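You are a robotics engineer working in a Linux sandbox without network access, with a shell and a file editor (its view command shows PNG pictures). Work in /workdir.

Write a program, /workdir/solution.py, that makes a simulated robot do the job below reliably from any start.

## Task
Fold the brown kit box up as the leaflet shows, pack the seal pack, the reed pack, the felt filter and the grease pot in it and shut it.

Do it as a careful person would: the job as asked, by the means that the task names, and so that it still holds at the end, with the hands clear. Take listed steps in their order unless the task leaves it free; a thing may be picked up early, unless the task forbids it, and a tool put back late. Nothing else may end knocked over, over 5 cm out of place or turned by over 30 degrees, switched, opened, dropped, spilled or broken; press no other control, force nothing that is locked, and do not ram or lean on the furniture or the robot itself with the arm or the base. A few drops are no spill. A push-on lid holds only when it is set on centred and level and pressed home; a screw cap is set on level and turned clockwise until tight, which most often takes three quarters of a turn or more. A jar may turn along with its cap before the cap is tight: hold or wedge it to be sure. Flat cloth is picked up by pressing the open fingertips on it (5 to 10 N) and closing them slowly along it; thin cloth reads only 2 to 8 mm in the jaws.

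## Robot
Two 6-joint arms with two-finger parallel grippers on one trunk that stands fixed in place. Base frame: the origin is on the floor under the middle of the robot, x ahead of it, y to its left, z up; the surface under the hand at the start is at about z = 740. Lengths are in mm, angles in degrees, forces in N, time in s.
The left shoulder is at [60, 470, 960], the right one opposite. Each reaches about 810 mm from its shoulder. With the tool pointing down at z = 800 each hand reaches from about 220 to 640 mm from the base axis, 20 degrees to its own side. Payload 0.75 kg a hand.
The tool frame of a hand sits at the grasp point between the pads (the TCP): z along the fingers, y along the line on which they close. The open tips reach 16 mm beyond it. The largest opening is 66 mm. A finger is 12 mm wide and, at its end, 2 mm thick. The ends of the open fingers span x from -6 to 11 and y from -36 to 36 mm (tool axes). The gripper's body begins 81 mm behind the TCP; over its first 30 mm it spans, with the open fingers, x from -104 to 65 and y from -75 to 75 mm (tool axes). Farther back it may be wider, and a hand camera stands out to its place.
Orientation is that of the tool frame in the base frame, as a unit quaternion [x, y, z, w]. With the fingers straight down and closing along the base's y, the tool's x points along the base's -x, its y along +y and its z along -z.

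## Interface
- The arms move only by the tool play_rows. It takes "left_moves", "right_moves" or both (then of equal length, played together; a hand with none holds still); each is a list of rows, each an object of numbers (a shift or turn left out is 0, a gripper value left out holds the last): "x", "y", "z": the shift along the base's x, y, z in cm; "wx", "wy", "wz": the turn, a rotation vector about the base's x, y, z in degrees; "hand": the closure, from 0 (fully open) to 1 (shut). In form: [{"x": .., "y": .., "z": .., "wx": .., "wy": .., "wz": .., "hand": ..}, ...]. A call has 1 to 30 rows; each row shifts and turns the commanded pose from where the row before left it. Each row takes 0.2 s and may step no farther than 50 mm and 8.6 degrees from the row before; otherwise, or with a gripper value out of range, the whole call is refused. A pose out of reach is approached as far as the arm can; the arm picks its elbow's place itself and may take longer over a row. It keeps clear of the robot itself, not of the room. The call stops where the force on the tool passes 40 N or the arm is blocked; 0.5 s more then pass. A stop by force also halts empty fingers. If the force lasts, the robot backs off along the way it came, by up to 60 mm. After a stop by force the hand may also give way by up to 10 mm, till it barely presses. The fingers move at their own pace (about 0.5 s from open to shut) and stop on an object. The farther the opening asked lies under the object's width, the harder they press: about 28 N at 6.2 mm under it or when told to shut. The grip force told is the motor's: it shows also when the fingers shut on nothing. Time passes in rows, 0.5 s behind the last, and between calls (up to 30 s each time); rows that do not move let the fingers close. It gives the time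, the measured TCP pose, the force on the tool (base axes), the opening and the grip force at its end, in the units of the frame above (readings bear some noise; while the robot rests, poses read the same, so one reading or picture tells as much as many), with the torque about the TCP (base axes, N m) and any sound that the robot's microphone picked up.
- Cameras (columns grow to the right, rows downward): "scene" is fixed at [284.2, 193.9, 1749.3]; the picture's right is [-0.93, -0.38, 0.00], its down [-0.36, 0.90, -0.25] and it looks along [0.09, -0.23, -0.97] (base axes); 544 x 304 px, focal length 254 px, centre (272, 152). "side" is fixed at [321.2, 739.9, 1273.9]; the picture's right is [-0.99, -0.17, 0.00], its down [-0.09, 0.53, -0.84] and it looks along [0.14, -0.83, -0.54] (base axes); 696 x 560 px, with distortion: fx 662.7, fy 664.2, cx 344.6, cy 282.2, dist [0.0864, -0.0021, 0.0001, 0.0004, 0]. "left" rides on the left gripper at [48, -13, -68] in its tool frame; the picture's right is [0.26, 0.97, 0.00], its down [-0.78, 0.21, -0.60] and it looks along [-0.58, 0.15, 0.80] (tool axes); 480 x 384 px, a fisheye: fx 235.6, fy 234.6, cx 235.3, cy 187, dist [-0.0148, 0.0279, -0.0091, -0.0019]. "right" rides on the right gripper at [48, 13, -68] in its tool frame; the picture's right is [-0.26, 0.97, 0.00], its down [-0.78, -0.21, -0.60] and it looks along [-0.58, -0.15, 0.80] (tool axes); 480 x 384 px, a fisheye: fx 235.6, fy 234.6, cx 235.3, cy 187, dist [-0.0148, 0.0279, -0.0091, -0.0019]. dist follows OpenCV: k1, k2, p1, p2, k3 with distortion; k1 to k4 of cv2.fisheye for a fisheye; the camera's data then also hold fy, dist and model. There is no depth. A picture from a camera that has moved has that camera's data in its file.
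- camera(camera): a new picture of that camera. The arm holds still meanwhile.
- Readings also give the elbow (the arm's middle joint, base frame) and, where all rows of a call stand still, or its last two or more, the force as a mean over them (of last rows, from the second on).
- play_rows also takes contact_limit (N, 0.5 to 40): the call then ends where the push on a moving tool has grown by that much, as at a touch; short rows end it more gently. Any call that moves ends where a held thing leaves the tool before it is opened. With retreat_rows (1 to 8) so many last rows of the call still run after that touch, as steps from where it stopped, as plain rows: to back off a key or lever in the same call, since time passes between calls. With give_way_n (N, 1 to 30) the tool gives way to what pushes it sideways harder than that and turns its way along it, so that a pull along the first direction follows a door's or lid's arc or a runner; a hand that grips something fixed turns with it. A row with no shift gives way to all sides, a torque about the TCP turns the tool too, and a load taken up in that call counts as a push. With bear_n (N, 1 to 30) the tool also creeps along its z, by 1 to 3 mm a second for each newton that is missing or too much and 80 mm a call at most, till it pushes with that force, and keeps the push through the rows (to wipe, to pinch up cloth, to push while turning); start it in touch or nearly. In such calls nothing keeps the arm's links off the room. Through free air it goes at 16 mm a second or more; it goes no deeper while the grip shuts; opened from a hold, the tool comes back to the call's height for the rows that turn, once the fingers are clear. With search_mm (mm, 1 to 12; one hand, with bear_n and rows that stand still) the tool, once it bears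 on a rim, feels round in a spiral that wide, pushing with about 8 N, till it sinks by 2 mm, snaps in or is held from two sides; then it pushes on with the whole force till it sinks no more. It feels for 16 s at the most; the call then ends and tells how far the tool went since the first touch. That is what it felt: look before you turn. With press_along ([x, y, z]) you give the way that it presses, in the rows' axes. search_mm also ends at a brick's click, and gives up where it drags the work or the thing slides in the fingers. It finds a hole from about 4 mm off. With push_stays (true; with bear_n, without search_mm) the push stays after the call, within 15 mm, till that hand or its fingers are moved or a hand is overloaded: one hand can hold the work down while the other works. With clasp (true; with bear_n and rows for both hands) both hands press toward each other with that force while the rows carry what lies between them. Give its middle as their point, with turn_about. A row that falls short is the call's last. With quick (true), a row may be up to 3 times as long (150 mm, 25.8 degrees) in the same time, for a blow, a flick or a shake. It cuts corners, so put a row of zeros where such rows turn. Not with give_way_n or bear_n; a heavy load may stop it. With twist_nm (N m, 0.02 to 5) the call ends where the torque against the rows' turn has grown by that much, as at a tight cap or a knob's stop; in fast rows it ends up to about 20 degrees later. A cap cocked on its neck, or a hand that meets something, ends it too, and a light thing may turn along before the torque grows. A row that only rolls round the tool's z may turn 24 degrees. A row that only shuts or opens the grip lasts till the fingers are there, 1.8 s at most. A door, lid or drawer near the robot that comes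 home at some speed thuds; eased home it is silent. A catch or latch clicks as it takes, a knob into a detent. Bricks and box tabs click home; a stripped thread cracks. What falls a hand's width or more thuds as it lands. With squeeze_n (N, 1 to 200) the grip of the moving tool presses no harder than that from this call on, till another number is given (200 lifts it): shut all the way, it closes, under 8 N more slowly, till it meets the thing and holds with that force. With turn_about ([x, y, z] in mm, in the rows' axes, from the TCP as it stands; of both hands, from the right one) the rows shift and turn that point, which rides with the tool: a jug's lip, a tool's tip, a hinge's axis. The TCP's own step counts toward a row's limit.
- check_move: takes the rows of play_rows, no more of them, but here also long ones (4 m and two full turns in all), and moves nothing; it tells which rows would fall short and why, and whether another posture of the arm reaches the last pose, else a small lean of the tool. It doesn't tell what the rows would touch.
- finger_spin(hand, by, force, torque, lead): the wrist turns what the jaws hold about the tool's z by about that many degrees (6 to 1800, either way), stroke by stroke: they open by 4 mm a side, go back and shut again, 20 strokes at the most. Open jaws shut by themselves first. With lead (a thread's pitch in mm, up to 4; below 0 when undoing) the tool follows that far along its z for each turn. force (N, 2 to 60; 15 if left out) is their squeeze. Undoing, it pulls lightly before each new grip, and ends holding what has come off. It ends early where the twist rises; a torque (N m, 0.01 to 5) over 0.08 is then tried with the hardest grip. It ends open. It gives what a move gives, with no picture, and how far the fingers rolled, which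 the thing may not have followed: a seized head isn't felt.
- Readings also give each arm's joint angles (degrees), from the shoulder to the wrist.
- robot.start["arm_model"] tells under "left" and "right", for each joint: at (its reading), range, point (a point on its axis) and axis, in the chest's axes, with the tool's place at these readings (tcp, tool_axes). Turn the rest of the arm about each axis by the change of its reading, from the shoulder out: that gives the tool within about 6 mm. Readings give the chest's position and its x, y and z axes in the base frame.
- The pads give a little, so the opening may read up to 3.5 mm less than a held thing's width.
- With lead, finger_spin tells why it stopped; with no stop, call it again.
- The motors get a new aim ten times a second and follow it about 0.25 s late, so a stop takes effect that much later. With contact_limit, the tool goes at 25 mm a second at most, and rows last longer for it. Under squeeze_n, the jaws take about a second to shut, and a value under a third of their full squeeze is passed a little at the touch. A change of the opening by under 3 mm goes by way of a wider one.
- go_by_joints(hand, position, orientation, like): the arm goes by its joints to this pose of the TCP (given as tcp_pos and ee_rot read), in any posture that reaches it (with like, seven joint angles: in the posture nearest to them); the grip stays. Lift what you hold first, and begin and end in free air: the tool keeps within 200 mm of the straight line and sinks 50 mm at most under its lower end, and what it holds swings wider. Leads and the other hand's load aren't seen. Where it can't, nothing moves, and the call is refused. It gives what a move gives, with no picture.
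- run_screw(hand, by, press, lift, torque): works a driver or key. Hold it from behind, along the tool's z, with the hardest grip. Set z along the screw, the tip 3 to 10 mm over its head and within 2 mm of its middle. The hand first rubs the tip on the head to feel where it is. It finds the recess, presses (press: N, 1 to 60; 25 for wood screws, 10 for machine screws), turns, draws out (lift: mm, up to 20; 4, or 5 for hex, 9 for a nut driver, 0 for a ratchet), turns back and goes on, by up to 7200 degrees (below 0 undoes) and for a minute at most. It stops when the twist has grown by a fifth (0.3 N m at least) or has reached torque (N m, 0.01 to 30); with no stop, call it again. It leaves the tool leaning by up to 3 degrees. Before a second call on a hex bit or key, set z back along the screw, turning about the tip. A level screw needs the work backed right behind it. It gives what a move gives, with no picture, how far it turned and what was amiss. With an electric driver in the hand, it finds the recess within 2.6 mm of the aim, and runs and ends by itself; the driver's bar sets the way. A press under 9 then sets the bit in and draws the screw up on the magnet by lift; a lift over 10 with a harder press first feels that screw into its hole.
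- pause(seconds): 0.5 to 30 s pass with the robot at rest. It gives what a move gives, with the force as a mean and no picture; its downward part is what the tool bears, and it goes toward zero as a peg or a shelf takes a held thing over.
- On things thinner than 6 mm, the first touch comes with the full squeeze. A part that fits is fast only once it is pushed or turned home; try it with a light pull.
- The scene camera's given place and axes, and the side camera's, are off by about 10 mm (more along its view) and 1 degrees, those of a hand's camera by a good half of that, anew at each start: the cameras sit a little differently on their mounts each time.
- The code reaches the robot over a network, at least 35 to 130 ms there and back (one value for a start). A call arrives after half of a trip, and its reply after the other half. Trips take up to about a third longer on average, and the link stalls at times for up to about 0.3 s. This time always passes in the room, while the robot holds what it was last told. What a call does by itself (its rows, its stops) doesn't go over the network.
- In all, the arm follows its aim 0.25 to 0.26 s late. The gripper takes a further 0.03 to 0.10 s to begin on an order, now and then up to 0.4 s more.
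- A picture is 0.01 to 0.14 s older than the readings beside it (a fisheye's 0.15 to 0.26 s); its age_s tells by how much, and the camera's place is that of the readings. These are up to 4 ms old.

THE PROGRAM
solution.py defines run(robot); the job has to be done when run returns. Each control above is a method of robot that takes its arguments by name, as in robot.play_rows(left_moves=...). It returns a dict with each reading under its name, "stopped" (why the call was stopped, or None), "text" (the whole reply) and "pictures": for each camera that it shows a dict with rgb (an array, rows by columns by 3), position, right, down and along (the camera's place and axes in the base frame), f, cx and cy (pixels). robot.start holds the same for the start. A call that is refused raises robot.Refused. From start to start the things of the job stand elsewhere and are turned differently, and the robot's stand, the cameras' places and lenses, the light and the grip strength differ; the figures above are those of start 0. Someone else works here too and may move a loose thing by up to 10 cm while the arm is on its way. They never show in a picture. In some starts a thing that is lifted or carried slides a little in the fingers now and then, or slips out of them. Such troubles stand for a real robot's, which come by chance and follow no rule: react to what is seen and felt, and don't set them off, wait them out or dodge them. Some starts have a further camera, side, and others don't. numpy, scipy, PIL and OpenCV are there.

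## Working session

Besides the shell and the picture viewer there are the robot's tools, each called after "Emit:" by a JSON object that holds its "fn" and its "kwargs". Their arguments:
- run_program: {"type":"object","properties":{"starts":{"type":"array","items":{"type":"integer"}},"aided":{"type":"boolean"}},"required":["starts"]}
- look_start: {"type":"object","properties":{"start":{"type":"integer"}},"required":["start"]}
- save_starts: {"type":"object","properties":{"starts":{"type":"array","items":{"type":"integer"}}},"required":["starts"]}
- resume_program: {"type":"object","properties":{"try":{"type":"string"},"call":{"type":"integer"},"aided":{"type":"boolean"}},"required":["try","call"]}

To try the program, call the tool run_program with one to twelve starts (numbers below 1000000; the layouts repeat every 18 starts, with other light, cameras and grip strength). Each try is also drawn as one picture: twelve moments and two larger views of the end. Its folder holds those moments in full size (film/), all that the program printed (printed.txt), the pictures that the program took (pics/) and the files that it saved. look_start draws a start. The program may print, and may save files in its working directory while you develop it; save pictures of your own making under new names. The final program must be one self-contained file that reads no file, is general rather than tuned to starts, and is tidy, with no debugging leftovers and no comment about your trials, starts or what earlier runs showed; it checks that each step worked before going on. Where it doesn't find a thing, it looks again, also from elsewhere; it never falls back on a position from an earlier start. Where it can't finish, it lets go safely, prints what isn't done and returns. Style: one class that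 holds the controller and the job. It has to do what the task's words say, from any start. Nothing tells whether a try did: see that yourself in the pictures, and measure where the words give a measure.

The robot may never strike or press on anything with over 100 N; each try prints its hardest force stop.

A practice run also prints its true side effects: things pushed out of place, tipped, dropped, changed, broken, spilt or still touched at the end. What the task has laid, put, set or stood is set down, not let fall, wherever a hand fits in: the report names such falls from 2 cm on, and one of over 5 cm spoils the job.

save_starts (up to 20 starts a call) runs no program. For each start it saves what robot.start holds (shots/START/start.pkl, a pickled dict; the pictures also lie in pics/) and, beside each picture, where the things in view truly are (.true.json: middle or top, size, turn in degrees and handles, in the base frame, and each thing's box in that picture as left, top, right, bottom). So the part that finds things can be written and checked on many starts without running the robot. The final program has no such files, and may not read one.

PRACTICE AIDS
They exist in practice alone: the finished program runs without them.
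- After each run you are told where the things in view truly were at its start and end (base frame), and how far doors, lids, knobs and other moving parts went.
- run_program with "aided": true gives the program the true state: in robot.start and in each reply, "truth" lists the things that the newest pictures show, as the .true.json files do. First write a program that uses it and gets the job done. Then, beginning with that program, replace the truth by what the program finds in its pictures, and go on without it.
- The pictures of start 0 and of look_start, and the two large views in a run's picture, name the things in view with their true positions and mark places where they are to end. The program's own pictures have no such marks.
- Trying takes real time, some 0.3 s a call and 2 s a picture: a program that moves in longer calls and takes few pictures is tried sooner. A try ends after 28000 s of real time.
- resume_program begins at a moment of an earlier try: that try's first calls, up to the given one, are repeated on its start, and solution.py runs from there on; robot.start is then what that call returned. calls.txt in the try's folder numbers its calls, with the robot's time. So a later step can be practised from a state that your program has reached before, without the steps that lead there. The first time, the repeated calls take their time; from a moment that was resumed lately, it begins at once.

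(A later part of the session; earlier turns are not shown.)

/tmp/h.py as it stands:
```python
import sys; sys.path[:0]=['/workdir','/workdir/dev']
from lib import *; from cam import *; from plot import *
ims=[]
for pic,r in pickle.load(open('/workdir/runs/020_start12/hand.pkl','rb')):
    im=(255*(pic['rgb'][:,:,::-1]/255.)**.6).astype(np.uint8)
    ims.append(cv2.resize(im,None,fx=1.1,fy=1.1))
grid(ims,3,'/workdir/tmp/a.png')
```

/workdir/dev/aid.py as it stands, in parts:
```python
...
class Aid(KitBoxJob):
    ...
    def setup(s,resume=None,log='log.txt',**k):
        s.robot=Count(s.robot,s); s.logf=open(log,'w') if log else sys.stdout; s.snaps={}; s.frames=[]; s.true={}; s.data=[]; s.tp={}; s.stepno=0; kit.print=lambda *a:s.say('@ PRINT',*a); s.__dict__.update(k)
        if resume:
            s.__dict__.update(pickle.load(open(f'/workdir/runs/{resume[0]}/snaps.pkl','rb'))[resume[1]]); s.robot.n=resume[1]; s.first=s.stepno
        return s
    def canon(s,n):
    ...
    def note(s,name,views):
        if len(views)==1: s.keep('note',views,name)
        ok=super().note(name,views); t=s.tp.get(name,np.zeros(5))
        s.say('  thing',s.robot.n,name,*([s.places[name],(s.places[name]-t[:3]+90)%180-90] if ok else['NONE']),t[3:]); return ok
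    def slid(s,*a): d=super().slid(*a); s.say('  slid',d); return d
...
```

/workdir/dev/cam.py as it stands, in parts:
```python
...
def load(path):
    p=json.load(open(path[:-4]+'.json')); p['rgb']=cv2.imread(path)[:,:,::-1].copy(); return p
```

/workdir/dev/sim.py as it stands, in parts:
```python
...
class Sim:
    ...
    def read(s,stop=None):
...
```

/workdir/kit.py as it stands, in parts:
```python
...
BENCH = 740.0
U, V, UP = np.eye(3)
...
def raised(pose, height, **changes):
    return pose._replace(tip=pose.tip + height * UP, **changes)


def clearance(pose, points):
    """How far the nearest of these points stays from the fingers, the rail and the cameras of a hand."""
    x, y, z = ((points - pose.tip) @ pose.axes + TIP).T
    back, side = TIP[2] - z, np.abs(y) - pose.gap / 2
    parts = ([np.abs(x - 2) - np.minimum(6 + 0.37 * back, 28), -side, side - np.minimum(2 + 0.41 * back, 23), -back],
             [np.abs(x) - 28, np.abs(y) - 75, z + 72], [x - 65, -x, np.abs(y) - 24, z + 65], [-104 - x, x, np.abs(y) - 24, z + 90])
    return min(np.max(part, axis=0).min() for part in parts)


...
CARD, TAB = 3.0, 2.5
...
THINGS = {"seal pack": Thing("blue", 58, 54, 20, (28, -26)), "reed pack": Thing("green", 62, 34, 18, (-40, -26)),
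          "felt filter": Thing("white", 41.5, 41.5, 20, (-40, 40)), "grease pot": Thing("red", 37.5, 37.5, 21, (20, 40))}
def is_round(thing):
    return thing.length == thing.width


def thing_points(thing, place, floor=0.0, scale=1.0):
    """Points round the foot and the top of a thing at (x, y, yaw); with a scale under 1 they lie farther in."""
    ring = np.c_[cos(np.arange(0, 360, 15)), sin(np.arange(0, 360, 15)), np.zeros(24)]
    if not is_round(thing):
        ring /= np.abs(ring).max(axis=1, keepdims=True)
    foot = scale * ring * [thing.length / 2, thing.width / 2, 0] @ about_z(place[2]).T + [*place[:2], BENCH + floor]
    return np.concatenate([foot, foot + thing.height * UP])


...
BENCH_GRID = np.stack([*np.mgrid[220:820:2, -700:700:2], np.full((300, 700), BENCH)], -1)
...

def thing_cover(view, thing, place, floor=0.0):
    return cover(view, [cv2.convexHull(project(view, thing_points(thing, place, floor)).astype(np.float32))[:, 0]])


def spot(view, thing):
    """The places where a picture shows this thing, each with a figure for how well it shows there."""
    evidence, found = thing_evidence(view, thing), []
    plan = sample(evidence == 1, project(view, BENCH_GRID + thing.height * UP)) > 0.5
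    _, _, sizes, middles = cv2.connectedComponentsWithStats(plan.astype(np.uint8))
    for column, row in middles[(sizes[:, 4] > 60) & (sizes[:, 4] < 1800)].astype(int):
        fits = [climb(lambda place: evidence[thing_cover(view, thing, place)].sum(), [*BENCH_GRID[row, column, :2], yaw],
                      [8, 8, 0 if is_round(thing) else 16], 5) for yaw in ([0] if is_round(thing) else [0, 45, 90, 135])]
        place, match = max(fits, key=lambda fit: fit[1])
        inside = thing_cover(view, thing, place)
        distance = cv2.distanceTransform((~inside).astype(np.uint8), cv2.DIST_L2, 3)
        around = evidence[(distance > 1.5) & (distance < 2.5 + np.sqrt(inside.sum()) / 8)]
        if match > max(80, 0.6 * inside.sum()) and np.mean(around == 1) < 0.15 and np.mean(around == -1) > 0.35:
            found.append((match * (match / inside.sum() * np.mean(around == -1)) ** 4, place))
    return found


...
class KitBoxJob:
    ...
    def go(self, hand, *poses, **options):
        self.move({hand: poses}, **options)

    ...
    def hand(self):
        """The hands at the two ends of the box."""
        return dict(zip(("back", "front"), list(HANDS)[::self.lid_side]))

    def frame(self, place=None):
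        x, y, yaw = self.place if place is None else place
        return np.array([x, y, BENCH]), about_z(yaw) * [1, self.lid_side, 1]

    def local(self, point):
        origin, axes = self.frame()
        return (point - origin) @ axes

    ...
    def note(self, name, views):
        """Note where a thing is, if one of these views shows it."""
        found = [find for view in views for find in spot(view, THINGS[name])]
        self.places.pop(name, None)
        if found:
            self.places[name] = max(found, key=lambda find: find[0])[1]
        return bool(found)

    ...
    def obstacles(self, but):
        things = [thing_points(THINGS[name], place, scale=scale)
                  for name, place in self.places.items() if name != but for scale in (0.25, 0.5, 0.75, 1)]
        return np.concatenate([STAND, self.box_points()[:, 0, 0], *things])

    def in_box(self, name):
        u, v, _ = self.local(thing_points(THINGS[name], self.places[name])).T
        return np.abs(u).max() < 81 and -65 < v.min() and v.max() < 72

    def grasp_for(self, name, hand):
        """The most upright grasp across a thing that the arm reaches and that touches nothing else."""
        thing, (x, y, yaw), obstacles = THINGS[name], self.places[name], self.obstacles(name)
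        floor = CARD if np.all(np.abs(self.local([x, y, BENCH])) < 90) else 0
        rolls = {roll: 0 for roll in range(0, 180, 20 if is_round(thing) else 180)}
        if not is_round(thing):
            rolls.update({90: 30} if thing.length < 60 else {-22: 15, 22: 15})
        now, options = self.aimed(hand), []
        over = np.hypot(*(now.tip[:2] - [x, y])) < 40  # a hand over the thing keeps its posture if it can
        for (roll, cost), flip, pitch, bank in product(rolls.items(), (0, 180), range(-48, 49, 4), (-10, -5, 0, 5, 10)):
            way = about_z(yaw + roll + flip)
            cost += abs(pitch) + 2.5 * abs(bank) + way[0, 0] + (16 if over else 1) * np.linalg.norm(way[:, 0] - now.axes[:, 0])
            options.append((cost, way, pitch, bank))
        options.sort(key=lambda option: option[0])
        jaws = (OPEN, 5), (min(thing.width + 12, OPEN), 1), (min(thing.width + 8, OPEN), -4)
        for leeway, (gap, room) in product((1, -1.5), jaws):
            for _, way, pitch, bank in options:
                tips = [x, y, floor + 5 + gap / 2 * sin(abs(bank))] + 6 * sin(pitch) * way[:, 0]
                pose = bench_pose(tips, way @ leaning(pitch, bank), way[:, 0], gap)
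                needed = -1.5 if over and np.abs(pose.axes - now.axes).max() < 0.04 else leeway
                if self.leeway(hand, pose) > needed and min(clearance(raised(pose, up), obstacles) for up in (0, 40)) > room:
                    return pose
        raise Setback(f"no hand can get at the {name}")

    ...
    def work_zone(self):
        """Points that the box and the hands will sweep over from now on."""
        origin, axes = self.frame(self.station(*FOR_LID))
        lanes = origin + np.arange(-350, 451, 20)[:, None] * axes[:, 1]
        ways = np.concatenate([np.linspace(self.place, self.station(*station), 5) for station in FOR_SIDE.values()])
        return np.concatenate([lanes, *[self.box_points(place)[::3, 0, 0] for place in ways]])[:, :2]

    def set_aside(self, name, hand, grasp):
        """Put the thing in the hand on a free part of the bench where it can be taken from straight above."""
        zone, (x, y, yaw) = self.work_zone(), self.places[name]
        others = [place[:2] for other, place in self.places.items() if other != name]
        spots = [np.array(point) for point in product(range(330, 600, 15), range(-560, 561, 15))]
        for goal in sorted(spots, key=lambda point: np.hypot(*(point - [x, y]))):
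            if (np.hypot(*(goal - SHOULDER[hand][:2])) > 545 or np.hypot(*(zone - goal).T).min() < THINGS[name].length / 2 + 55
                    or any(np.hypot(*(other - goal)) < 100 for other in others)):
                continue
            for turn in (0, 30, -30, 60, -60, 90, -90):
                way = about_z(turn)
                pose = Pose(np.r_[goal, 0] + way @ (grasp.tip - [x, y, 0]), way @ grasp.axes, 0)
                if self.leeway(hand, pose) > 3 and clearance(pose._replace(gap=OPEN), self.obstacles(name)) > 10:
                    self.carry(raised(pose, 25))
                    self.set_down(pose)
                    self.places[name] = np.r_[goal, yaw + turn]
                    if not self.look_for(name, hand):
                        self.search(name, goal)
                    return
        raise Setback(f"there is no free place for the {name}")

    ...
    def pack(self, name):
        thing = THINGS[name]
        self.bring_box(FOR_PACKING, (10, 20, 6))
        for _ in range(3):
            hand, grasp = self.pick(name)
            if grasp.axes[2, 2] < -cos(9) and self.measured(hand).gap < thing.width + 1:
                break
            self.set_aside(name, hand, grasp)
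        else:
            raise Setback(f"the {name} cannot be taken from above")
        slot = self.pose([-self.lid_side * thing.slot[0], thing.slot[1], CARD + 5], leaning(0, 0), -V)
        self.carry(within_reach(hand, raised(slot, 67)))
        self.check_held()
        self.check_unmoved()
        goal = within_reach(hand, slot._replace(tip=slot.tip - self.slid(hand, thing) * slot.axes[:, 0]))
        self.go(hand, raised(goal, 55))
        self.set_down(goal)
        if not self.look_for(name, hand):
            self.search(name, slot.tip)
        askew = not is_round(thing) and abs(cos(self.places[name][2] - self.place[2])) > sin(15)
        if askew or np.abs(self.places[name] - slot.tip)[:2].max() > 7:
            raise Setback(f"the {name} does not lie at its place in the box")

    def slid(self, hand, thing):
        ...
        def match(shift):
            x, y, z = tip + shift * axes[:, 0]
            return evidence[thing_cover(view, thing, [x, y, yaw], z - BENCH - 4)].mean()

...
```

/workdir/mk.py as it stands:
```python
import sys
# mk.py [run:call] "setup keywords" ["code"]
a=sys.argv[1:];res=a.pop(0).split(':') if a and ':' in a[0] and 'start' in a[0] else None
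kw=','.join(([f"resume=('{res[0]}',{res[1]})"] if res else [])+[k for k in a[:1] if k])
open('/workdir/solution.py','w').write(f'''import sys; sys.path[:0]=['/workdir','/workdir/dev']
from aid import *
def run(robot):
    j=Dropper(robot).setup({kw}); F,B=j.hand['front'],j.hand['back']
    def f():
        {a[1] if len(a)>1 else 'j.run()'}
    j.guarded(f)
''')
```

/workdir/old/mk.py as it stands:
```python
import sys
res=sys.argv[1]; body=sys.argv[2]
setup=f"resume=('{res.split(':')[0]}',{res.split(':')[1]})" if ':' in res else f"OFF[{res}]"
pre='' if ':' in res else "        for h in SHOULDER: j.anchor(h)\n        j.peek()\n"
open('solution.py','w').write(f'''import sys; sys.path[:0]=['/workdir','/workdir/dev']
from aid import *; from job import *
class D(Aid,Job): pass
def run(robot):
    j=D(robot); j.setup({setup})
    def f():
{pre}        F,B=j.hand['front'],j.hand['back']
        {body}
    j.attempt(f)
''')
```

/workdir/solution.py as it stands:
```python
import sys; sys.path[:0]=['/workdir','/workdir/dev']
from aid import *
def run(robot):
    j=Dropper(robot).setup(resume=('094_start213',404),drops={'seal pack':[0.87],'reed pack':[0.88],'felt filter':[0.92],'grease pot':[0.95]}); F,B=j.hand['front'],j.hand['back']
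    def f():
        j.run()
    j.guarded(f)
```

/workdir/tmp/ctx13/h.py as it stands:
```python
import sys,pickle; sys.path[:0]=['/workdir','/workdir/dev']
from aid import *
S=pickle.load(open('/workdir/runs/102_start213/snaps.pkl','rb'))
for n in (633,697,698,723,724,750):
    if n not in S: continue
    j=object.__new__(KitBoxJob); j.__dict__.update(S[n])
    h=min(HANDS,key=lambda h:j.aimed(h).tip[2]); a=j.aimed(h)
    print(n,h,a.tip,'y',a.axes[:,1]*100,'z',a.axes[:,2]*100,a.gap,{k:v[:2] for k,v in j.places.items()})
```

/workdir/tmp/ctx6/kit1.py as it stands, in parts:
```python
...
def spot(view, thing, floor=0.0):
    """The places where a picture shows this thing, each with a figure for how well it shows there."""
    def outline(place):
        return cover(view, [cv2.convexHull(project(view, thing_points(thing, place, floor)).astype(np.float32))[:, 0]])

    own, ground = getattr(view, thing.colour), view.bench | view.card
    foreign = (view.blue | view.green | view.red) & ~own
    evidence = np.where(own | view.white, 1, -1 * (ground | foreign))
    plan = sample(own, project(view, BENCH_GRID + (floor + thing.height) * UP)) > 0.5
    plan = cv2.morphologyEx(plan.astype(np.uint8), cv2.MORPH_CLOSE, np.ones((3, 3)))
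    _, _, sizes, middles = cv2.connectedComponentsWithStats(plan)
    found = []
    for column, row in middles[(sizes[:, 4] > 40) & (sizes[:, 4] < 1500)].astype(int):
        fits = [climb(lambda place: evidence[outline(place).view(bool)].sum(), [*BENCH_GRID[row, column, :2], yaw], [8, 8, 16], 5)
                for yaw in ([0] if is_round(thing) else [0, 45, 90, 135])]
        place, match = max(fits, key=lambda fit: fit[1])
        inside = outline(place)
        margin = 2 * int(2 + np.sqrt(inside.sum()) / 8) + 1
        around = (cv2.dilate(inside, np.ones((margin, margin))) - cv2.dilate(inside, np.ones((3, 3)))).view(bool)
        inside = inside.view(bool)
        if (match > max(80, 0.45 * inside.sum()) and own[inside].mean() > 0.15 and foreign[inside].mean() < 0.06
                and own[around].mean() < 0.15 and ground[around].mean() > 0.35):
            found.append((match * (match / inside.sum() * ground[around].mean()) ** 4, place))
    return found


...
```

```bash
cd /workdir && ./T 103 213 660 685 '^#|\*\*'; sed -i 's/102_start213/103_start213/; s/for n in (633,697,698,723,724,750)/for n in (663,664,665,666,677)/' tmp/ctx13/h.py; python3 tmp/ctx13/h.py | cut -c1-110; sed -n 670,760p kit.py
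```

```text
#660 pick:1201 B [-62 55 43] e [-0.8 -0.4 0.1] f [-14 -12 2] g66.0
#663 pick:1208 B [-61 55 9] e [-0.6 -1.1 0.6] f [-4 -5 4] g66.0
#664 pick:1210 B [-62 57 8] e [-1.2 0.5 0.1] f [-6 -5 6] g42.6
#665 rise:626 B [-60 57 73] e [0.7 0.8 -2 ] f [-2 -1 -6] g42.6
#666 travel:633 B [-276 -29 74] e [0.1 -0.6 -1 ] f [7 8 -4] g42.6
#667 travel:635 B [-277 -28 34] e [-0.8 0.8 1 ] f [1 2 3] g42.6
#668 set_down:1232 B [-278 -28 19] e [-1.2 0.6 1.1] f [1 2 3] g42.6
#669 set_down:1233 B [-277 -29 8] e [-0.3 0.2 0.2] f [3 4 7] g42.6
#670 release:1238 B [-277 -30 7] e [-0.4 -1.1 -1 ] f [1 0 4] g52.5
#671 rise:626 B [-276 -27 89] e [0.8 1.5 -0.9] f [-0 -2 -6] g52.5
#674 pick:1201 B [-273 -30 41] e [1 -0.3 0.8] f [1 3 4] g65.7
#677 pick:1208 B [-273 -29 7] e [1.4 0.3 1.7] f [-0 1 7] g65.7
#678 pick:1210 B [-274 -30 5] e [0.9 -0.7 -0.2] f [0 0 9] g42.6
#679 rise:626 B [-274 -30 38] e [0.7 -0.5 -1.7] f [-1 -2 -7] g42.6
#680 travel:633 B [-276 -28 41] e [1 1.3 0.8] f [6 7 -6] g42.6
#681 travel:635 B [-277 -29 31] e [-0.3 0.2 0.6] f [1 3 2] g42.6
#682 set_down:1232 B [-277 -29 15] e [0 -0.4 -0.4] f [1 2 3] g42.6
#683 set_down:1233 B [-276 -29 5] e [0.1 0.1 0.2] f [1 3 8] g42.6
#684 release:1238 B [-276 -29 5] e [0.6 -0.3 -0.4] f [-0 1 4] g52.5
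#685 rise:626 B [-277 -29 89] e [-0.1 -0.2 -0.9] f [-0 -2 -6] g52.5
663 right [433.  -60.5 748. ] y [-98.5  17.4  -0. ] z [   0.    0. -100.] 66.0 {'grease pot': array([ 511. , -
664 right [433.  -60.5 748. ] y [-98.5  17.4  -0. ] z [   0.    0. -100.] 0 {'grease pot': array([ 511. , -411
665 right [433.  -60.5 814.5] y [-98.5  17.4  -0. ] z [   0.    0. -100.] 0 {'grease pot': array([ 511. , -411
666 right [ 345.  -275.   814.5] y [-98.5  17.4  -0. ] z [   0.    0. -100.] 0 {'grease pot': array([ 511. , -
677 right [ 344.5 -273.   745. ] y [-98.5  17.4   0. ] z [  -0.   -0. -100.] 66.0 {'grease pot': array([ 511. 

    # ------------------------------------------------------------ looking
    def view(self, camera):
        picture = self.robot.camera(camera=camera)["pictures"][camera]
        return self.seen(camera, picture, self.joints(camera) if camera in HANDS else None)

    def seen(self, camera, picture, joints):
        view = SimpleNamespace(camera=camera, lens=picture, joints=joints, **colours(picture["rgb"]))
        view.evidence = view.card.astype(np.int8) - (view.bench | view.white)
        return self.placed(view)

    def placed(self, view):
        """Give a view its camera's place and axes, by what is known of the errors of joints and mounts."""
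        mount, origin, axes = self.mounts[view.camera], np.zeros(3), np.eye(3)
        if view.joints is not None:
            origin, axes = forward(view.camera, view.joints + self.arms[view.camera].offset)[:2]
        view.place = origin + axes @ (mount.place + mount.axes @ mount.error[:3])
        view.axes = axes @ mount.axes @ turned(mount.error[3:])
        return view

    def box_match(self, views, place, angles=None):
        """Pixels of card less pixels of bench that the box would cover."""
        points = self.box_points(place, angles)
        return sum(float(view.evidence[box_cover(view, points)].sum()) for view in views)

    def box_shows(self, views):
        covered = sum(box_cover(view, self.box_points()).sum() for view in views)
        return self.box_match(views, self.place) > 0.45 * covered

    def find_blank(self, views):
        fits = []
        for self.lid_side in (1, -1):
            fits += [(*climb(partial(self.box_match, views), [440, y, 0], [32, 32, 12], 5), self.lid_side) for y in (-90, 90)]
        self.place, _, self.lid_side = max(fits, key=lambda fit: fit[1])
        return self.box_shows(views)

    def calibrate(self):
        self.home()
        self.wait(0.5)
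        views = [self.view(camera) for camera in ("scene", *HANDS)]
        from_above = self.find_blank(views[:1])
        views += self.survey()
        if from_above:
            self.check_unmoved()
        elif not self.find_blank(views):
            raise Setback("the flat box is not to be seen")
        self.fit_errors(views)
        for name in THINGS:
            self.note(name, views[1:])

    def survey(self):
        views, middle = [], np.clip(self.place[1] + 70 * self.lid_side, -150, 150)
        for hand, s in HANDS.items():
            for x, y, z, ahead, inward, camera in SURVEY:
                pose = bench_pose([x, s * y + middle * (1 if s * middle > 0 else 0.4), z], leaning(ahead, -s * inward),
                                  [-cos(camera), -s * sin(camera), 0], OPEN)
                self.swing({hand: within_reach(hand, pose)})
                self.wait(0.5)
                views.append(self.view(hand))
            self.home()
        return views

    def fit_errors(self, views):
        """Find the errors of the joints' readings and of the cameras' mounts from views of the flat blank."""
        def apply(x):
            for i, hand in enumerate(HANDS):
                self.arms[hand].offset, self.mounts[hand].error = x[12 * i:12 * i + 12].reshape(2, 6).copy()
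            self.mounts["scene"].error, self.place = x[24:30].copy(), x[30:].copy()
            for view in views:
                self.placed(view)

        usual = np.r_[[2, 0.5, 0.7, 4, 1.5, 4, 4, 4, 7, 0.5, 0.5, 0.5] * 2, 8, 8, 14, 0.8, 0.8, 0.8, 30, 30, 5]
        misses = self.fit_edges(views, apply, np.r_[np.zeros(30), self.place], usual, (40, 24, 12, 6, 3, 3))
        if len(misses) < 60 * len(views) or np.median(misses) > 0.6:
            raise Setback("the pictures of the flat box do not agree")

    def fit_edges(self, views, apply, start, usual, radii):
        """Adjust the numbers that `apply` sets till the box's outline lies on the edges in the pictures."""
        def misses(x):
            apply(x)
            points = self.box_points()
            return np.concatenate([edge_misses(view, points, found) for view, found in zip(views, edges)])

        best = start
        for radius in radii:
            apply(best)
            edges = [box_edges(view, self.box_points(), radius) for view in views]
            best = least_squares(lambda x: np.r_[softened(misses(x), radius / 4), 2.5 * (x - start) / usual], best,
                                 x_scale=usual, max_nfev=8).x
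        return np.abs(misses(best))
```

```bash
cd /workdir && ./S 103 213 'jump.*box|PRINT|LOST' 150 | grep -v 'from above' | tail -12; python3 - <<'E'
import glob,re,collections
c=collections.Counter()
for f in glob.glob('/workdir/runs/*/log.txt'):
    if int(f.split('/')[3][:3])<60 or '103_' in f: continue
    prev=''
    for l in open(f):
        if ' rise:' in l and ' pick:' in prev:
            c[round(float(prev.split('g')[-1])*2)/2]+=1
        prev=l
print(sorted(c.items()))
E
python3 - <<'E'
import json,glob
f=sorted(glob.glob('/workdir/shots/0/**/*.true.json',recursive=True))[0:4]
seen=set()
for g in f:
    d=json.load(open(g)); d=d if isinstance(d,list) else d.get('things',d)
    for t in d:
        if 'box' not in t['name'] and t['name'] not in seen: seen.add(t['name']); print({k:t[k] for k in t if k in('name','size')})
E
```

```text
@ box LOST [378 1 89] [102.7 211.1 -0.8] back wall 36/22
@ PRINT While letting go: the box is not to be seen
@ box LOST [378 1 89] [ 97.7 210.1 -0.8] back wall 36/22
@ box LOST [378 1 89] [ 97.7 210.1 -0.8] back wall 36/22
@ PRINT While letting go: the box is not to be seen
@ box LOST [378 1 89] [ 97.7 211.1 0.2] back wall 36/23
@ box LOST [378 1 89] [ 97.7 211.1 0.2] back wall 36/23
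@ PRINT While letting go: the box is not to be seen
@ box LOST [378 1 89] [ 97.7 211.1 -0.8] back wall 36/23
@ box LOST [378 1 89] [ 97.7 211.1 -0.8] back wall 36/23
@ PRINT While letting go: the box is not to be seen
@ PRINT Not done: pack the felt filter, pack the grease pot, check the packing, shut the lid
[(32.0, 47), (32.5, 59), (33.0, 1), (34.0, 3), (34.5, 42), (35.0, 41), (35.5, 5), (36.0, 16), (36.5, 9), (39.5, 3), (40.0, 48), (40.5, 35), (41.0, 2), (41.5, 3), (42.0, 3), (51.5, 46), (52.0, 48), (52.5, 2), (53.0, 1), (53.5, 2)]
{'name': 'seal pack', 'size': [58.0, 54.0, 20.0]}
{'name': 'reed pack', 'size': [62.0, 34.0, 18.0]}
{'name': 'felt filter', 'size': [42.0, 41.0, 20.0]}
{'name': 'grease pot', 'size': [38.0, 37.0, 21.0]}
```

```bash
cd /workdir && ./S 103 213 'jump.*box' 150 | head -5; ./T 103 213 617 660 '^#|\*\*|jump|thing'; ./T 103 213 701 716 '^#|\*\*|jump|box'
```

```text
 > jump 418 look_at_box:772 brown kit box [419 53 180 1 0] [370 -5 -91 1 0]
 > jump 673 look_for:1135 brown kit box [371 -4 -91 1 0] [ 282 -210 -96 1 0]
#618 travel:633 F [469 -46 218] e [0.3 -1.6 -1.7] f [-1 9 0] g65.4
#619 travel:633 B [-335 212 222] e [0.1 1.2 2.4] f [-5 -18 -5] g66.0
#620 travel:635 B [-336 213 96] e [-0.8 2.1 0.7] f [2 5 3] g66.0
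 thing 622 felt filter NONE [13 0]
#623 rise:626 B [-336 212 216] e [-1 1.3 -3.9] f [-4 -17 -6] g66.0
#624 travel:633 B [-268 188 221] e [0.3 2 0.7] f [6 12 1] g66.0
 thing 626 felt filter NONE [13 0]
#627 travel:633 B [-269 68 219] e [0.8 1.6 -1.2] f [5 10 0] g66.0
 thing 629 felt filter NONE [13 0]
#630 travel:633 B [-446 190 221] e [2.6 1.1 1.2] f [-1 -10 -2] g66.0
 thing 632 felt filter NONE [13 0]
#633 travel:633 B [-450 69 220] e [0.1 0.8 0.3] f [0 11 0] g66.0
 thing 635 felt filter NONE [13 0]
#636 travel:633 B [-273 -63 222] e [-1.5 0.9 1.9] f [-5 -7 -3] g66.0
 thing 638 felt filter NONE [13 0]
#639 travel:633 B [-91 184 222] e [-2 0.5 2.3] f [-14 -15 -5] g66.0
 thing 641 felt filter NONE [13 0]
#643 travel:633 B [-451 -61 218] e [1 0.5 -2 ] f [1 9 2] g66.0
 thing 645 felt filter NONE [13 0]
#646 travel:633 B [-89 65 219] e [1.6 1.2 -0.9] f [-13 -10 -4] g66.0
 thing 648 felt filter [432 -62.5 0 ] [8 6.5 1 ] [13 0]
#649 travel:633 B [-63 57 220] e [0.3 0.4 -0.5] f [-14 -10 -4] g50.1
#650 travel:635 B [-63 56 100] e [0.1 -0.5 2.2] f [3 3 4] g50.1
 thing 652 felt filter [432 -62.5 0 ] [8 6.5 1 ] [13 0]
#653 pick:1201 B [-62 55 55] e [1 -1.1 12.2] f [3 -1 22] g51.0
 thing 655 felt filter [433.5 -62.5 0 ] [8.5 5.5 1 ] [13 0]
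#656 rise:626 B [-61 55 93] e [1.9 -1.2 2.6] f [-2 -1 -4] g50.1
#657 travel:633 B [-62 57 99] e [1 0 1.3] f [-12 -12 -0] g66.0
 thing 659 felt filter [432.5 -60.5 0 ] [7.5 7.5 1 ] [13 0]
#660 pick:1201 B [-62 55 43] e [-0.8 -0.4 0.1] f [-14 -12 2] g66.0
 thing 662 felt filter [433 -60.5 0 ] [8 7.5 1 ] [13 0]
#702 let_go:496 B [-277 -29 120] e [-0.1 -0.3 -0.1] f [-1 -0 -7] g52.5
#703 rise:626 B [-275 -27 209] e [1.6 1.5 0.6] f [-0 1 -5] g52.5
#704 look_at_box:769 F [184 -8 221] e [0 -0.7 0.8] f [5 -8 -2] g0.0
#704 look_at_box:769 B [-186 -2 221] e [-0.8 0.3 1 ] f [-8 -8 -3] g0.0
@ box LOST [378 1 89] [93.7 213.1 5.2] back wall 36/19
#709 look_at_box:769 F [130 28 282] e [-0.3 -0.4 1.6] f [9 -10 -5] g0.0
#709 look_at_box:769 B [-130 33 280] e [0.2 1.6 0.4] f [-10 -11 -6] g0.0
@ box LOST [378 1 89] [93.7 213.1 5.2] back wall 36/19
@ PRINT While letting go: the box is not to be seen
#714 travel:633 F [467 -44 220] e [-1 0.1 -0.2] f [-1 8 1] g65.4
#715 travel:633 B [-275 -27 281] e [3 1.4 0.7] f [7 8 2] g66.0
#716 travel:635 B [-279 -27 98] e [-1 1.4 2.6] f [0 2 5] g66.0
```

View /workdir/runs/103_start213/film.png

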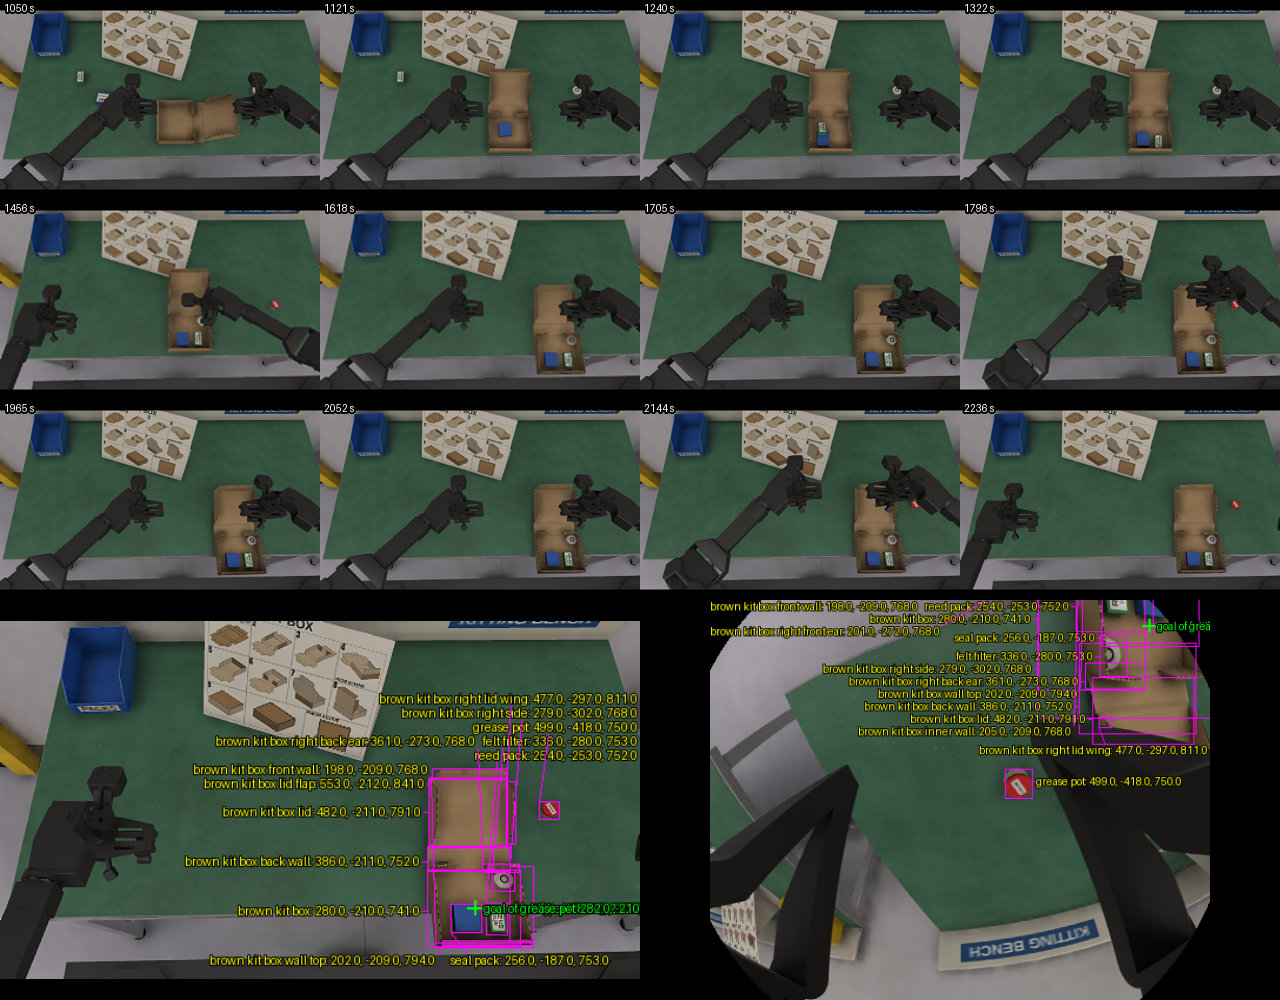

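```bash
cd /workdir && grep -n "clearance(" kit.py | cut -c1-190; sed -n 917,936p kit.py
```

```text
152:def clearance(pose, points):
836:            return np.cumprod([self.leeway(hand, at(place=place)) > 0 and clearance(at(place=place), STAND) > 4 for place in way]).sum()
926:            return min(min(3 * self.leeway(self.hand[way[1]], pose), clearance(pose, STAND) - 15) for pose in poses)
1182:                if self.leeway(hand, pose) > needed and min(clearance(raised(pose, up), obstacles) for up in (0, 40)) > room:
1270:                if self.leeway(hand, pose) > 3 and clearance(pose._replace(gap=OPEN), self.obstacles(name)) > 10:
    def fold_side(self):
        """Fold up a side that is still down, by the hand that has most room for it."""
        def edge(side, end):
            s, t = SIDES[side], ENDS[end]
            skew = about_z(6 * s * t)
            return partial(self.at_edge, f"{side} side", 42 * t, [skew @ leaning(-7 * s, -30 * t)], skew @ V * -t)

        def room(way):
            poses = [edge(*way)(angle, beyond=10) for angle in (0, 150)]
            return min(min(3 * self.leeway(self.hand[way[1]], pose), clearance(pose, STAND) - 15) for pose in poses)

        sides = [side for side in SIDES if self.angles[f"{side} side"] < 78]
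        if sides:
            self.bring_box(FOR_SIDE[sides[0]])
            side, end = max(((side, end) for side in sides for end in ENDS), key=room)
            t = ENDS[end]
            self.hold(self.hand["back" if end == "front" else "front"], 0, 0, leaning(8, 30 * t), t * V, towards=SIDES[side] * U)
            self.folding = {f"{side} side": 91, f"{side} front ear": -30, f"{side} back ear": -30}
            self.fold_up(self.hand[end], f"{side} side", edge(side, end), upto=153, press=20, dwell=20, strut=16)
            self.check_fold(12)
```

```bash
cd /workdir && python3 - <<'E'
s=open('kit.py').read()
def r(a,b):
    global s
    assert s.count(a)==1,a
    s=s.replace(a,b)
r('''stays from the fingers, the rail and the cameras of a hand."""''','''stays from the jaws, the space between them, the rail and the cameras of a hand."""''')
r('''28), -side, side - np.minimum''','''28), side - np.minimum''')
open('kit.py','w').write(s)
E
cat > tmp/ctx13/m.py <<'E'
import sys,pickle,time; sys.path[:0]=['/workdir','/workdir/dev']
from aid import *
S=pickle.load(open('/workdir/runs/103_start213/snaps.pkl','rb'))
j=object.__new__(KitBoxJob); j.__dict__.update(S[617]); o,A=j.frame()
for name,r in (('felt filter',21),):
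  for v in (-52,-20,20,45,55,75,100,140,200):
    row=[]
    for u in (-69,-60,-40,0,40,69,115,130):
        p=o+A@[u,v,0]; j.places[name]=np.r_[p[:2],0]; h='left' if p[1]>0 else 'right'; t=time.time()
        try:
            g=j.grasp_for(name,h); c=min(clearance(raised(g,up),j.obstacles(name)) for up in (0,40))
            row.append(f'{np.degrees(np.arccos(-g.axes[2,2])):3.0f}° g{g.gap:.0f} c{c:3.0f} {time.time()-t:.0f}s')
        except Setback: row.append(f'      none    {time.time()-t:.0f}s')
    print(f'{v:4}',*row,sep=' |')
E
python3 tmp/ctx13/m.py
```

```text
 -52 |      none    6s |      none    6s |      none    6s |      none    5s |      none    10s |      none    8s | 16° g66 c  6 0s |  0° g66 c  7 0s
 -20 | 19° g54 c  2 3s |      none    7s |      none    6s |      none    6s |      none    6s | 19° g54 c  2 2s | 20° g66 c  7 0s |  4° g66 c  9 0s
  20 | 16° g54 c  1 1s | 13° g54 c  1 1s | 10° g66 c  5 0s |  4° g66 c  6 0s | 10° g66 c  6 0s | 12° g54 c  3 1s | 20° g66 c  7 0s |  4° g66 c  9 0s
  45 | 22° g54 c  2 2s | 13° g54 c  1 1s |  9° g66 c  6 0s |  4° g66 c 17 0s | 20° g66 c  6 0s | 22° g54 c  2 2s | 16° g66 c  7 0s |  0° g66 c  8 0s
  55 | 44° g50 c -4 2s | 44° g54 c  2 1s | 20° g66 c  6 0s |  4° g66 c  7 0s | 16° g66 c  6 0s | 44° g50 c -2 2s | 12° g66 c  5 0s |  0° g66 c  9 0s
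  75 |      none    5s | 44° g50 c -3 2s | 28° g54 c  2 1s |  6° g66 c  6 0s | 28° g54 c  2 1s |      none    5s | 12° g66 c  6 0s |  0° g66 c  8 0s
 100 |      none    5s |      none    5s |      none    4s | 20° g50 c -4 1s |      none    4s |      none    5s | 16° g66 c  6 0s |  0° g66 c  7 0s
 140 |      none    3s |      none    4s |      none    3s |      none    3s |      none    4s |      none    4s | 16° g66 c  6 0s | 12° g66 c  7 0s
 200 |      none    3s |      none    3s |      none    3s |      none    2s |      none    3s |      none    3s | 28° g66 c  7 0s | 20° g66 c  8 0s
```

```bash
cd /workdir && cat >> dev/aid.py <<'E'
    def recover(s):
        s.tries={**getattr(s,'tries',{})}; s.tries[s.stepno]=s.tries.get(s.stepno,0)+1
        if s.drops and s.tries[s.stepno]>5: raise RuntimeError('given up')
        super().recover()
E
python3 mk.py 094_start213:404 "drops={'seal pack':[0.84],'reed pack':[0.93],'felt filter':[0.92],'grease pot':[0.9]}"
```

```text
(no output)
```

Emit:
{"fn": "resume_program", "kwargs": {"try": "094_start213", "call": 404, "aided": true}}

```text
start 213: the program ran to its end; ended at 1960 s after 526 calls; force stops 0; side effects: reed pack was let fall 3 cm into its place; picture: runs/104_start213/film.png
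truly, at the start (base frame, mm): brown kit box middle [470.0, 70.0, 741.0], turned -178.0 degrees; seal pack middle [543.0, 387.0, 750.0], turned -98.0 degrees; brown kit box inside top [470.0, 68.0, 743.0], turned -178.0 degrees; reed pack middle [656.0, 502.0, 749.0], turned -177.0 degrees; felt filter middle [705.0, -194.0, 750.0], turned 151.0 degrees; grease pot middle [441.0, -320.0, 750.0], turned -157.0 degrees; brown kit box right back ear middle [355.0, -42.0, 741.0], turned to 0.0 degrees (shut 90.0, open 0.0); brown kit box right front ear middle [348.0, 173.0, 741.0], turned to -0.0 degrees (shut 90.0, open 0.0); brown kit box right side middle [351.0, 66.0, 741.0], turned to 0.0 degrees (shut 90.0, open 0.0); brown kit box right lid wing middle [369.0, -148.0, 741.0], turned to 0.0 degrees (shut 90.0, open 0.0); brown kit box wall top middle [465.0, 208.0, 741.0], turned to -0.0 degrees (shut 90.0, open 0.0); brown kit box inner wall middle [464.0, 237.0, 741.0], turned to -0.0 degrees (shut 90.0, open 0.0); brown kit box front wall middle [466.0, 178.0, 741.0], turned to -0.0 degrees (shut 90.0, open 0.0); brown kit box back wall middle [473.0, -39.0, 741.0], turned to -0.0 degrees (shut 90.0, open 0.0); brown kit box lid middle [476.0, -142.0, 741.0], turned to 0.0 degrees (shut 90.0, open 0.0); brown kit box left front ear middle [584.0, 181.0, 741.0], turned to -0.0 degrees (shut 90.0, open 0.0)
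truly, at the end (base frame, mm): brown kit box middle [369.0, -6.0, 741.0], turned -91.0 degrees; seal pack middle [344.0, 22.0, 753.0], turned 179.0 degrees; brown kit box inside top [371.0, -6.0, 743.0], turned -91.0 degrees; reed pack middle [371.0, 0.0, 772.0], turned 179.0 degrees; felt filter middle [574.0, -345.0, 750.0], turned -180.0 degrees; grease pot middle [499.0, -418.0, 750.0], turned -156.0 degrees; brown kit box wall top middle [291.0, -4.0, 794.0], turned to 92.9 degrees (shut 90.0, open 0.0); brown kit box left side middle [371.0, 86.0, 768.0], turned to 90.0 degrees (shut 90.0, open 0.0); brown kit box inner wall middle [295.0, -4.0, 768.0], turned to 86.3 degrees (shut 90.0, open 0.0); brown kit box front wall middle [287.0, -4.0, 768.0], turned to 89.5 degrees (shut 90.0, open 0.0); brown kit box left back ear middle [451.0, 55.0, 768.0], turned to 86.1 degrees (shut 90.0, open 0.0); brown kit box left lid wing middle [547.0, 75.0, 837.0], turned to 97.7 degrees (shut 90.0, open 0.0); brown kit box right side middle [367.0, -97.0, 768.0], turned to 91.2 degrees (shut 90.0, open 0.0); brown kit box back wall middle [472.0, -8.0, 758.0], turned to 37.1 degrees (shut 90.0, open 0.0); brown kit box right back ear middle [447.0, -69.0, 767.0], turned to 88.5 degrees (shut 90.0, open 0.0); brown kit box lid middle [555.0, -10.0, 819.0], turned to -0.5 degrees (shut 90.0, open 0.0)
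truly, parts that move: brown kit box right back ear turns from 90 (shut) to 0 (open) degrees: 0 at the start, 0 to 88.7 on the way, 88.5 at the end; brown kit box right front ear turns from 90 (shut) to 0 (open) degrees: -0 at the start, -0 to 89.6 on the way, 89.6 at the end; brown kit box right side turns from 90 (shut) to 0 (open) degrees: 0 at the start, 0 to 91.3 on the way, 91.2 at the end; brown kit box right lid wing turns from 90 (shut) to 0 (open) degrees: 0 at the start, 0 to 93.7 on the way, 93.7 at the end; brown kit box wall top turns from 90 (shut) to 0 (open) degrees: -0 at the start, -0 to 94.6 on the way, 92.9 at the end; brown kit box inner wall turns from 90 (shut) to 0 (open) degrees: -0 at the start, -0 to 86.4 on the way, 86.3 at the end; brown kit box front wall turns from 90 (shut) to 0 (open) degrees: -0 at the start, -0 to 90 on the way, 89.5 at the end; brown kit box back wall turns from 90 (shut) to 0 (open) degrees: -0 at the start, -0 to 40.3 on the way, 37.1 at the end
```

```bash
cd /workdir; ./S 104 213 . 140 | grep -vE 'jump.*(pack|filter|pot)|letting go|practice|@ box|NONE|@ at' | head -90
```

```text
@13 #404 1050s pack the seal pack
 > jump 418 look_at_box:772 brown kit box [419 53 180 1 0] [369 -6 -91 1 0]
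 thing 425 seal pack [545.5 395 84 ] [2.5 8 2 ] [10 0]
 thing 428 seal pack [546 394 82] [3 7 0] [10 0]
@ DROP seal pack 0.84 [380.4 76.5 818.6] -> [ 388 13 -175 13 180]
@13 #444 1121s pack the seal pack
 thing 465 seal pack [403 -8 4] [ 15 -21 -1] [ 13 180]
 thing 471 seal pack [396.5 19.5 5 ] [8.5 6.5 0 ] [ 13 180]
 thing 479 seal pack [396 20 5] [8 7 0] [ 13 180]
 thing 482 seal pack [396.5 19.5 6 ] [8.5 6.5 1 ] [ 13 180]
 slid -1
 thing 496 seal pack [351.5 29 -1 ] [7.5 7 0 ] [ 13 180]
@14 #496 1208s pack the reed pack
 thing 499 reed pack [656 513 4] [ 0 11 1] [9 0]
 thing 502 reed pack [656 512.5 4 ] [ 0 10.5 1 ] [9 0]
@ DROP reed pack 0.93 [377.4 6.7 818.1] -> [371 0 179 32 0]
@14 #518 1241s pack the reed pack
 thing 542 reed pack [388 -13 4] [ 17 -13 5] [32 0]
 thing 556 reed pack [388 2 4] [17 2 5] [32 0]
 thing 564 reed pack [387.5 1 1 ] [16.5 1 2 ] [32 0]
 thing 572 reed pack [388 2 2] [17 2 3] [32 0]
 thing 580 reed pack [387 1 1] [16 1 2] [32 0]
 thing 588 reed pack [387.5 0.5 0 ] [16.5 0.5 1 ] [32 0]
 thing 596 reed pack [388 1 3] [17 1 4] [32 0]
 thing 604 reed pack [387 2 3] [16 2 4] [32 0]
 thing 612 reed pack [387.5 2 2 ] [16.5 2 3 ] [32 0]
@ PRINT Trying to pack the reed pack: the reed pack does not keep its place
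@14 #617 1414s pack the reed pack
 thing 626 reed pack [388 1 2] [17 1 3] [32 0]
 thing 634 reed pack [387.5 2 1 ] [16.5 2 2 ] [32 0]
 thing 642 reed pack [387.5 1 1 ] [16.5 1 2 ] [32 0]
 thing 650 reed pack [387 0.5 0 ] [16 0.5 1 ] [32 0]
 thing 658 reed pack [387.5 1 180 ] [16.5 1 1 ] [32 0]
 thing 666 reed pack [388 2 3] [17 2 4] [32 0]
 thing 674 reed pack [387 1 181] [16 1 2] [32 0]
 thing 682 reed pack [387 1 1] [16 1 2] [32 0]
 thing 690 reed pack [387.5 1 2 ] [16.5 1 3 ] [32 0]
@ PRINT Trying to pack the reed pack: the reed pack does not keep its place
@14 #695 1547s pack the reed pack
 thing 704 reed pack [387.5 1 183 ] [16.5 1 4 ] [32 0]
 thing 712 reed pack [387 2 2] [16 2 3] [32 0]
 thing 720 reed pack [387.5 1 182 ] [16.5 1 3 ] [32 0]
 thing 728 reed pack [387 1 2] [16 1 3] [32 0]
 thing 736 reed pack [387 1.5 183 ] [16 1.5 4 ] [32 0]
 thing 744 reed pack [386.5 1 1 ] [15.5 1 2 ] [32 0]
 thing 752 reed pack [387 2 0] [16 2 1] [32 0]
 thing 760 reed pack [387 0 2] [16 0 3] [32 0]
 thing 774 reed pack [387.5 2 1 ] [16.5 2 2 ] [32 0]
@ PRINT Trying to pack the reed pack: the reed pack does not keep its place
@14 #779 1700s pack the reed pack
 thing 788 reed pack [388 1 0] [17 1 1] [32 0]
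 thing 796 reed pack [387 1 2] [16 1 3] [32 0]
 thing 804 reed pack [387 2 3] [16 2 4] [32 0]
 thing 812 reed pack [387 2 0] [16 2 1] [32 0]
 thing 820 reed pack [387 1 2] [16 1 3] [32 0]
 thing 828 reed pack [388 2 2] [17 2 3] [32 0]
 thing 836 reed pack [387 1 1] [16 1 2] [32 0]
 thing 844 reed pack [387 2 2] [16 2 3] [32 0]
 thing 852 reed pack [388 0.5 0 ] [17 0.5 1 ] [32 0]
@ PRINT Trying to pack the reed pack: the reed pack does not keep its place
@14 #857 1832s pack the reed pack
 thing 866 reed pack [388 1.5 0 ] [17 1.5 1 ] [32 0]
 thing 874 reed pack [387.5 1 2 ] [16.5 1 3 ] [32 0]
 thing 882 reed pack [388 2 2] [17 2 3] [32 0]
 thing 890 reed pack [388.5 0.5 0 ] [17.5 0.5 1 ] [32 0]
 thing 898 reed pack [387 1 2] [16 1 3] [32 0]
 thing 906 reed pack [388 1 2] [17 1 3] [32 0]
 thing 914 reed pack [387 1 0] [16 1 1] [32 0]
 thing 922 reed pack [387 1 0] [16 1 1] [32 0]
 thing 930 reed pack [387.5 1.5 1 ] [16.5 1.5 2 ] [32 0]
@ PRINT Trying to pack the reed pack: the reed pack does not keep its place
@ CRASH raise Setback(f"the {name} does not keep its place")
kit.Setback: the reed pack does not keep its place
During handling of the above exception, another exception occurred:
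Traceback (most recent call last):
 File "/workdir/dev/aid.py", line 88, in guarded
 try: f()
 ~^^
 File "solution.py", line 6, in f
 j.run()
 ~~~~~^^
 File "/workdir/kit.py", line 467, in run
 while steps and self.attempt(*steps[0]):
 ~~~~~~~~~~~~^^^^^^^^^^^
 File "/workdir/dev/aid.py", line 46, in attempt
 return super().attempt(what,f)
 ~~~~~~~~~~~~~~~^^^^^^^^
 File "/workdir/kit.py", line 480, in attempt
 self.recover()
 ~~~~~~~~~~~~^^
```

```bash
cd /workdir && python3 - <<'E'
s=open('kit.py').read()
def r(a,b):
    global s
    assert s.count(a)==1,a
    s=s.replace(a,b)
r('''def thing_points(thing, place, floor=0.0, scale=1.0):
    """Points round the foot and the top of a thing at (x, y, yaw); with''','''def thing_points(thing, place, scale=1.0):
    """Points round the foot and the top of a thing at (x, y, yaw, height of its foot); with''')
r("[*place[:2], BENCH + floor]","[*place[:2], BENCH + place[3]]")
r('''def thing_cover(view, thing, place, floor=0.0):''','''def thing_cover(view, thing, place):''')
r("thing_points(thing, place, floor)","thing_points(thing, place)")
r("def spot(view, thing):","def spot(view, thing, floor=0):")
r("BENCH_GRID + thing.height * UP","BENCH_GRID + (floor + thing.height) * UP")
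r('''[*BENCH_GRID[row, column, :2], yaw],
                      [8, 8, 0 if is_round(thing) else 16], 5)''','''[*BENCH_GRID[row, column, :2], yaw, floor],
                      [8, 8, 0 if is_round(thing) else 16, 0], 5)''')
r('''        self.places.pop(name, None)
''','''        if not found:  # it may lie on another thing in the box
            found = [find for view in views for find in spot(view, THINGS[name], floor=20) if self.over_base(find[1])]
        self.places.pop(name, None)
''')
r('''    def in_box(self, name):
''','''    def over_base(self, place):
        return np.abs(self.local([*place[:2], BENCH])).max() < 90

    def in_box(self, name):
        """Whether a thing lies in the box, clear of where the wings and the flap are to go."""
''')
r('''        thing, (x, y, yaw), obstacles = THINGS[name], self.places[name], self.obstacles(name)
        floor = CARD if np.all(np.abs(self.local([x, y, BENCH])) < 90) else 0
''','''        thing, (x, y, yaw, floor), obstacles = THINGS[name], self.places[name], self.obstacles(name)
        floor += CARD * self.over_base([x, y])
''')
r("zone, (x, y, yaw) = self.work_zone()","zone, (x, y, yaw, floor) = self.work_zone()")
r("(grasp.tip - [x, y, 0])","(grasp.tip - [x, y, floor])")
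r("np.r_[goal, yaw + turn]","np.r_[goal, yaw + turn, 0]")
r("np.abs(self.places[name] - slot.tip)[:2].max()","np.abs(self.places[name][:2] - slot.tip[:2]).max()")
r("thing_cover(view, thing, [x, y, yaw], z - BENCH - 4)","thing_cover(view, thing, [x, y, yaw, z - BENCH - 4])")
open('kit.py','w').write(s)
a=open('dev/aid.py').read()
a=a.replace("s.first=s.stepno\n","s.first=s.stepno; s.places={k:np.r_[v,0][:4] for k,v in s.places.items()}\n").replace("(s.places[name]-t[:3]+90)","(s.places[name][:3]-t[:3]+90)").replace("s.tries[s.stepno]>5","s.tries[s.stepno]>4")
open('dev/aid.py','w').write(a)
E
sed -n '/^def climb/,/^def softened/p' kit.py; grep -n "places" kit.py | cut -c1-150; awk 'length>132' kit.py | wc -l
```

```text
def climb(score, start, steps, rounds):
    """Change one number at a time while the score grows, in steps that halve from round to round."""
    best, top = np.array(start, float), score(np.array(start, float))
    for size in 0.5 ** np.arange(rounds):
        moved = True
        while moved:
            moved = False
            for step in np.concatenate([np.diag(steps), -np.diag(steps)]) * size:
                while (value := score(best + step)) > top:
                    best, top, moved = best + step, value, True
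    return best, top


def softened(misses, scale):
393:    """The places where a picture shows this thing, each with a figure for how well it shows there."""
451:        self.places, self.heard, self.carrying, self.slips = {}, "", None, Counter()
642:    # ------------------------------------------------------------ places on the box
1130:        self.places.pop(name, None)
1132:            self.places[name] = max(found, key=lambda find: find[0])[1]
1157:                  for name, place in self.places.items() if name != but for scale in (0.25, 0.5, 0.75, 1)]
1165:        u, v, _ = self.local(thing_points(THINGS[name], self.places[name])).T
1170:        thing, (x, y, yaw, floor), obstacles = THINGS[name], self.places[name], self.obstacles(name)
1195:        if name not in self.places:
1198:            place = self.places[name]
1266:        zone, (x, y, yaw, floor) = self.work_zone(), self.places[name]
1267:        others = [place[:2] for other, place in self.places.items() if other != name]
1279:                    self.places[name] = np.r_[goal, yaw + turn, 0]
1288:            if name not in self.places:
1291:            place = self.places[name][:2]
1315:        askew = not is_round(thing) and abs(cos(self.places[name][2] - self.place[2])) > sin(15)
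1316:        if askew or np.abs(self.places[name][:2] - slot.tip[:2]).max() > 7:
2
```

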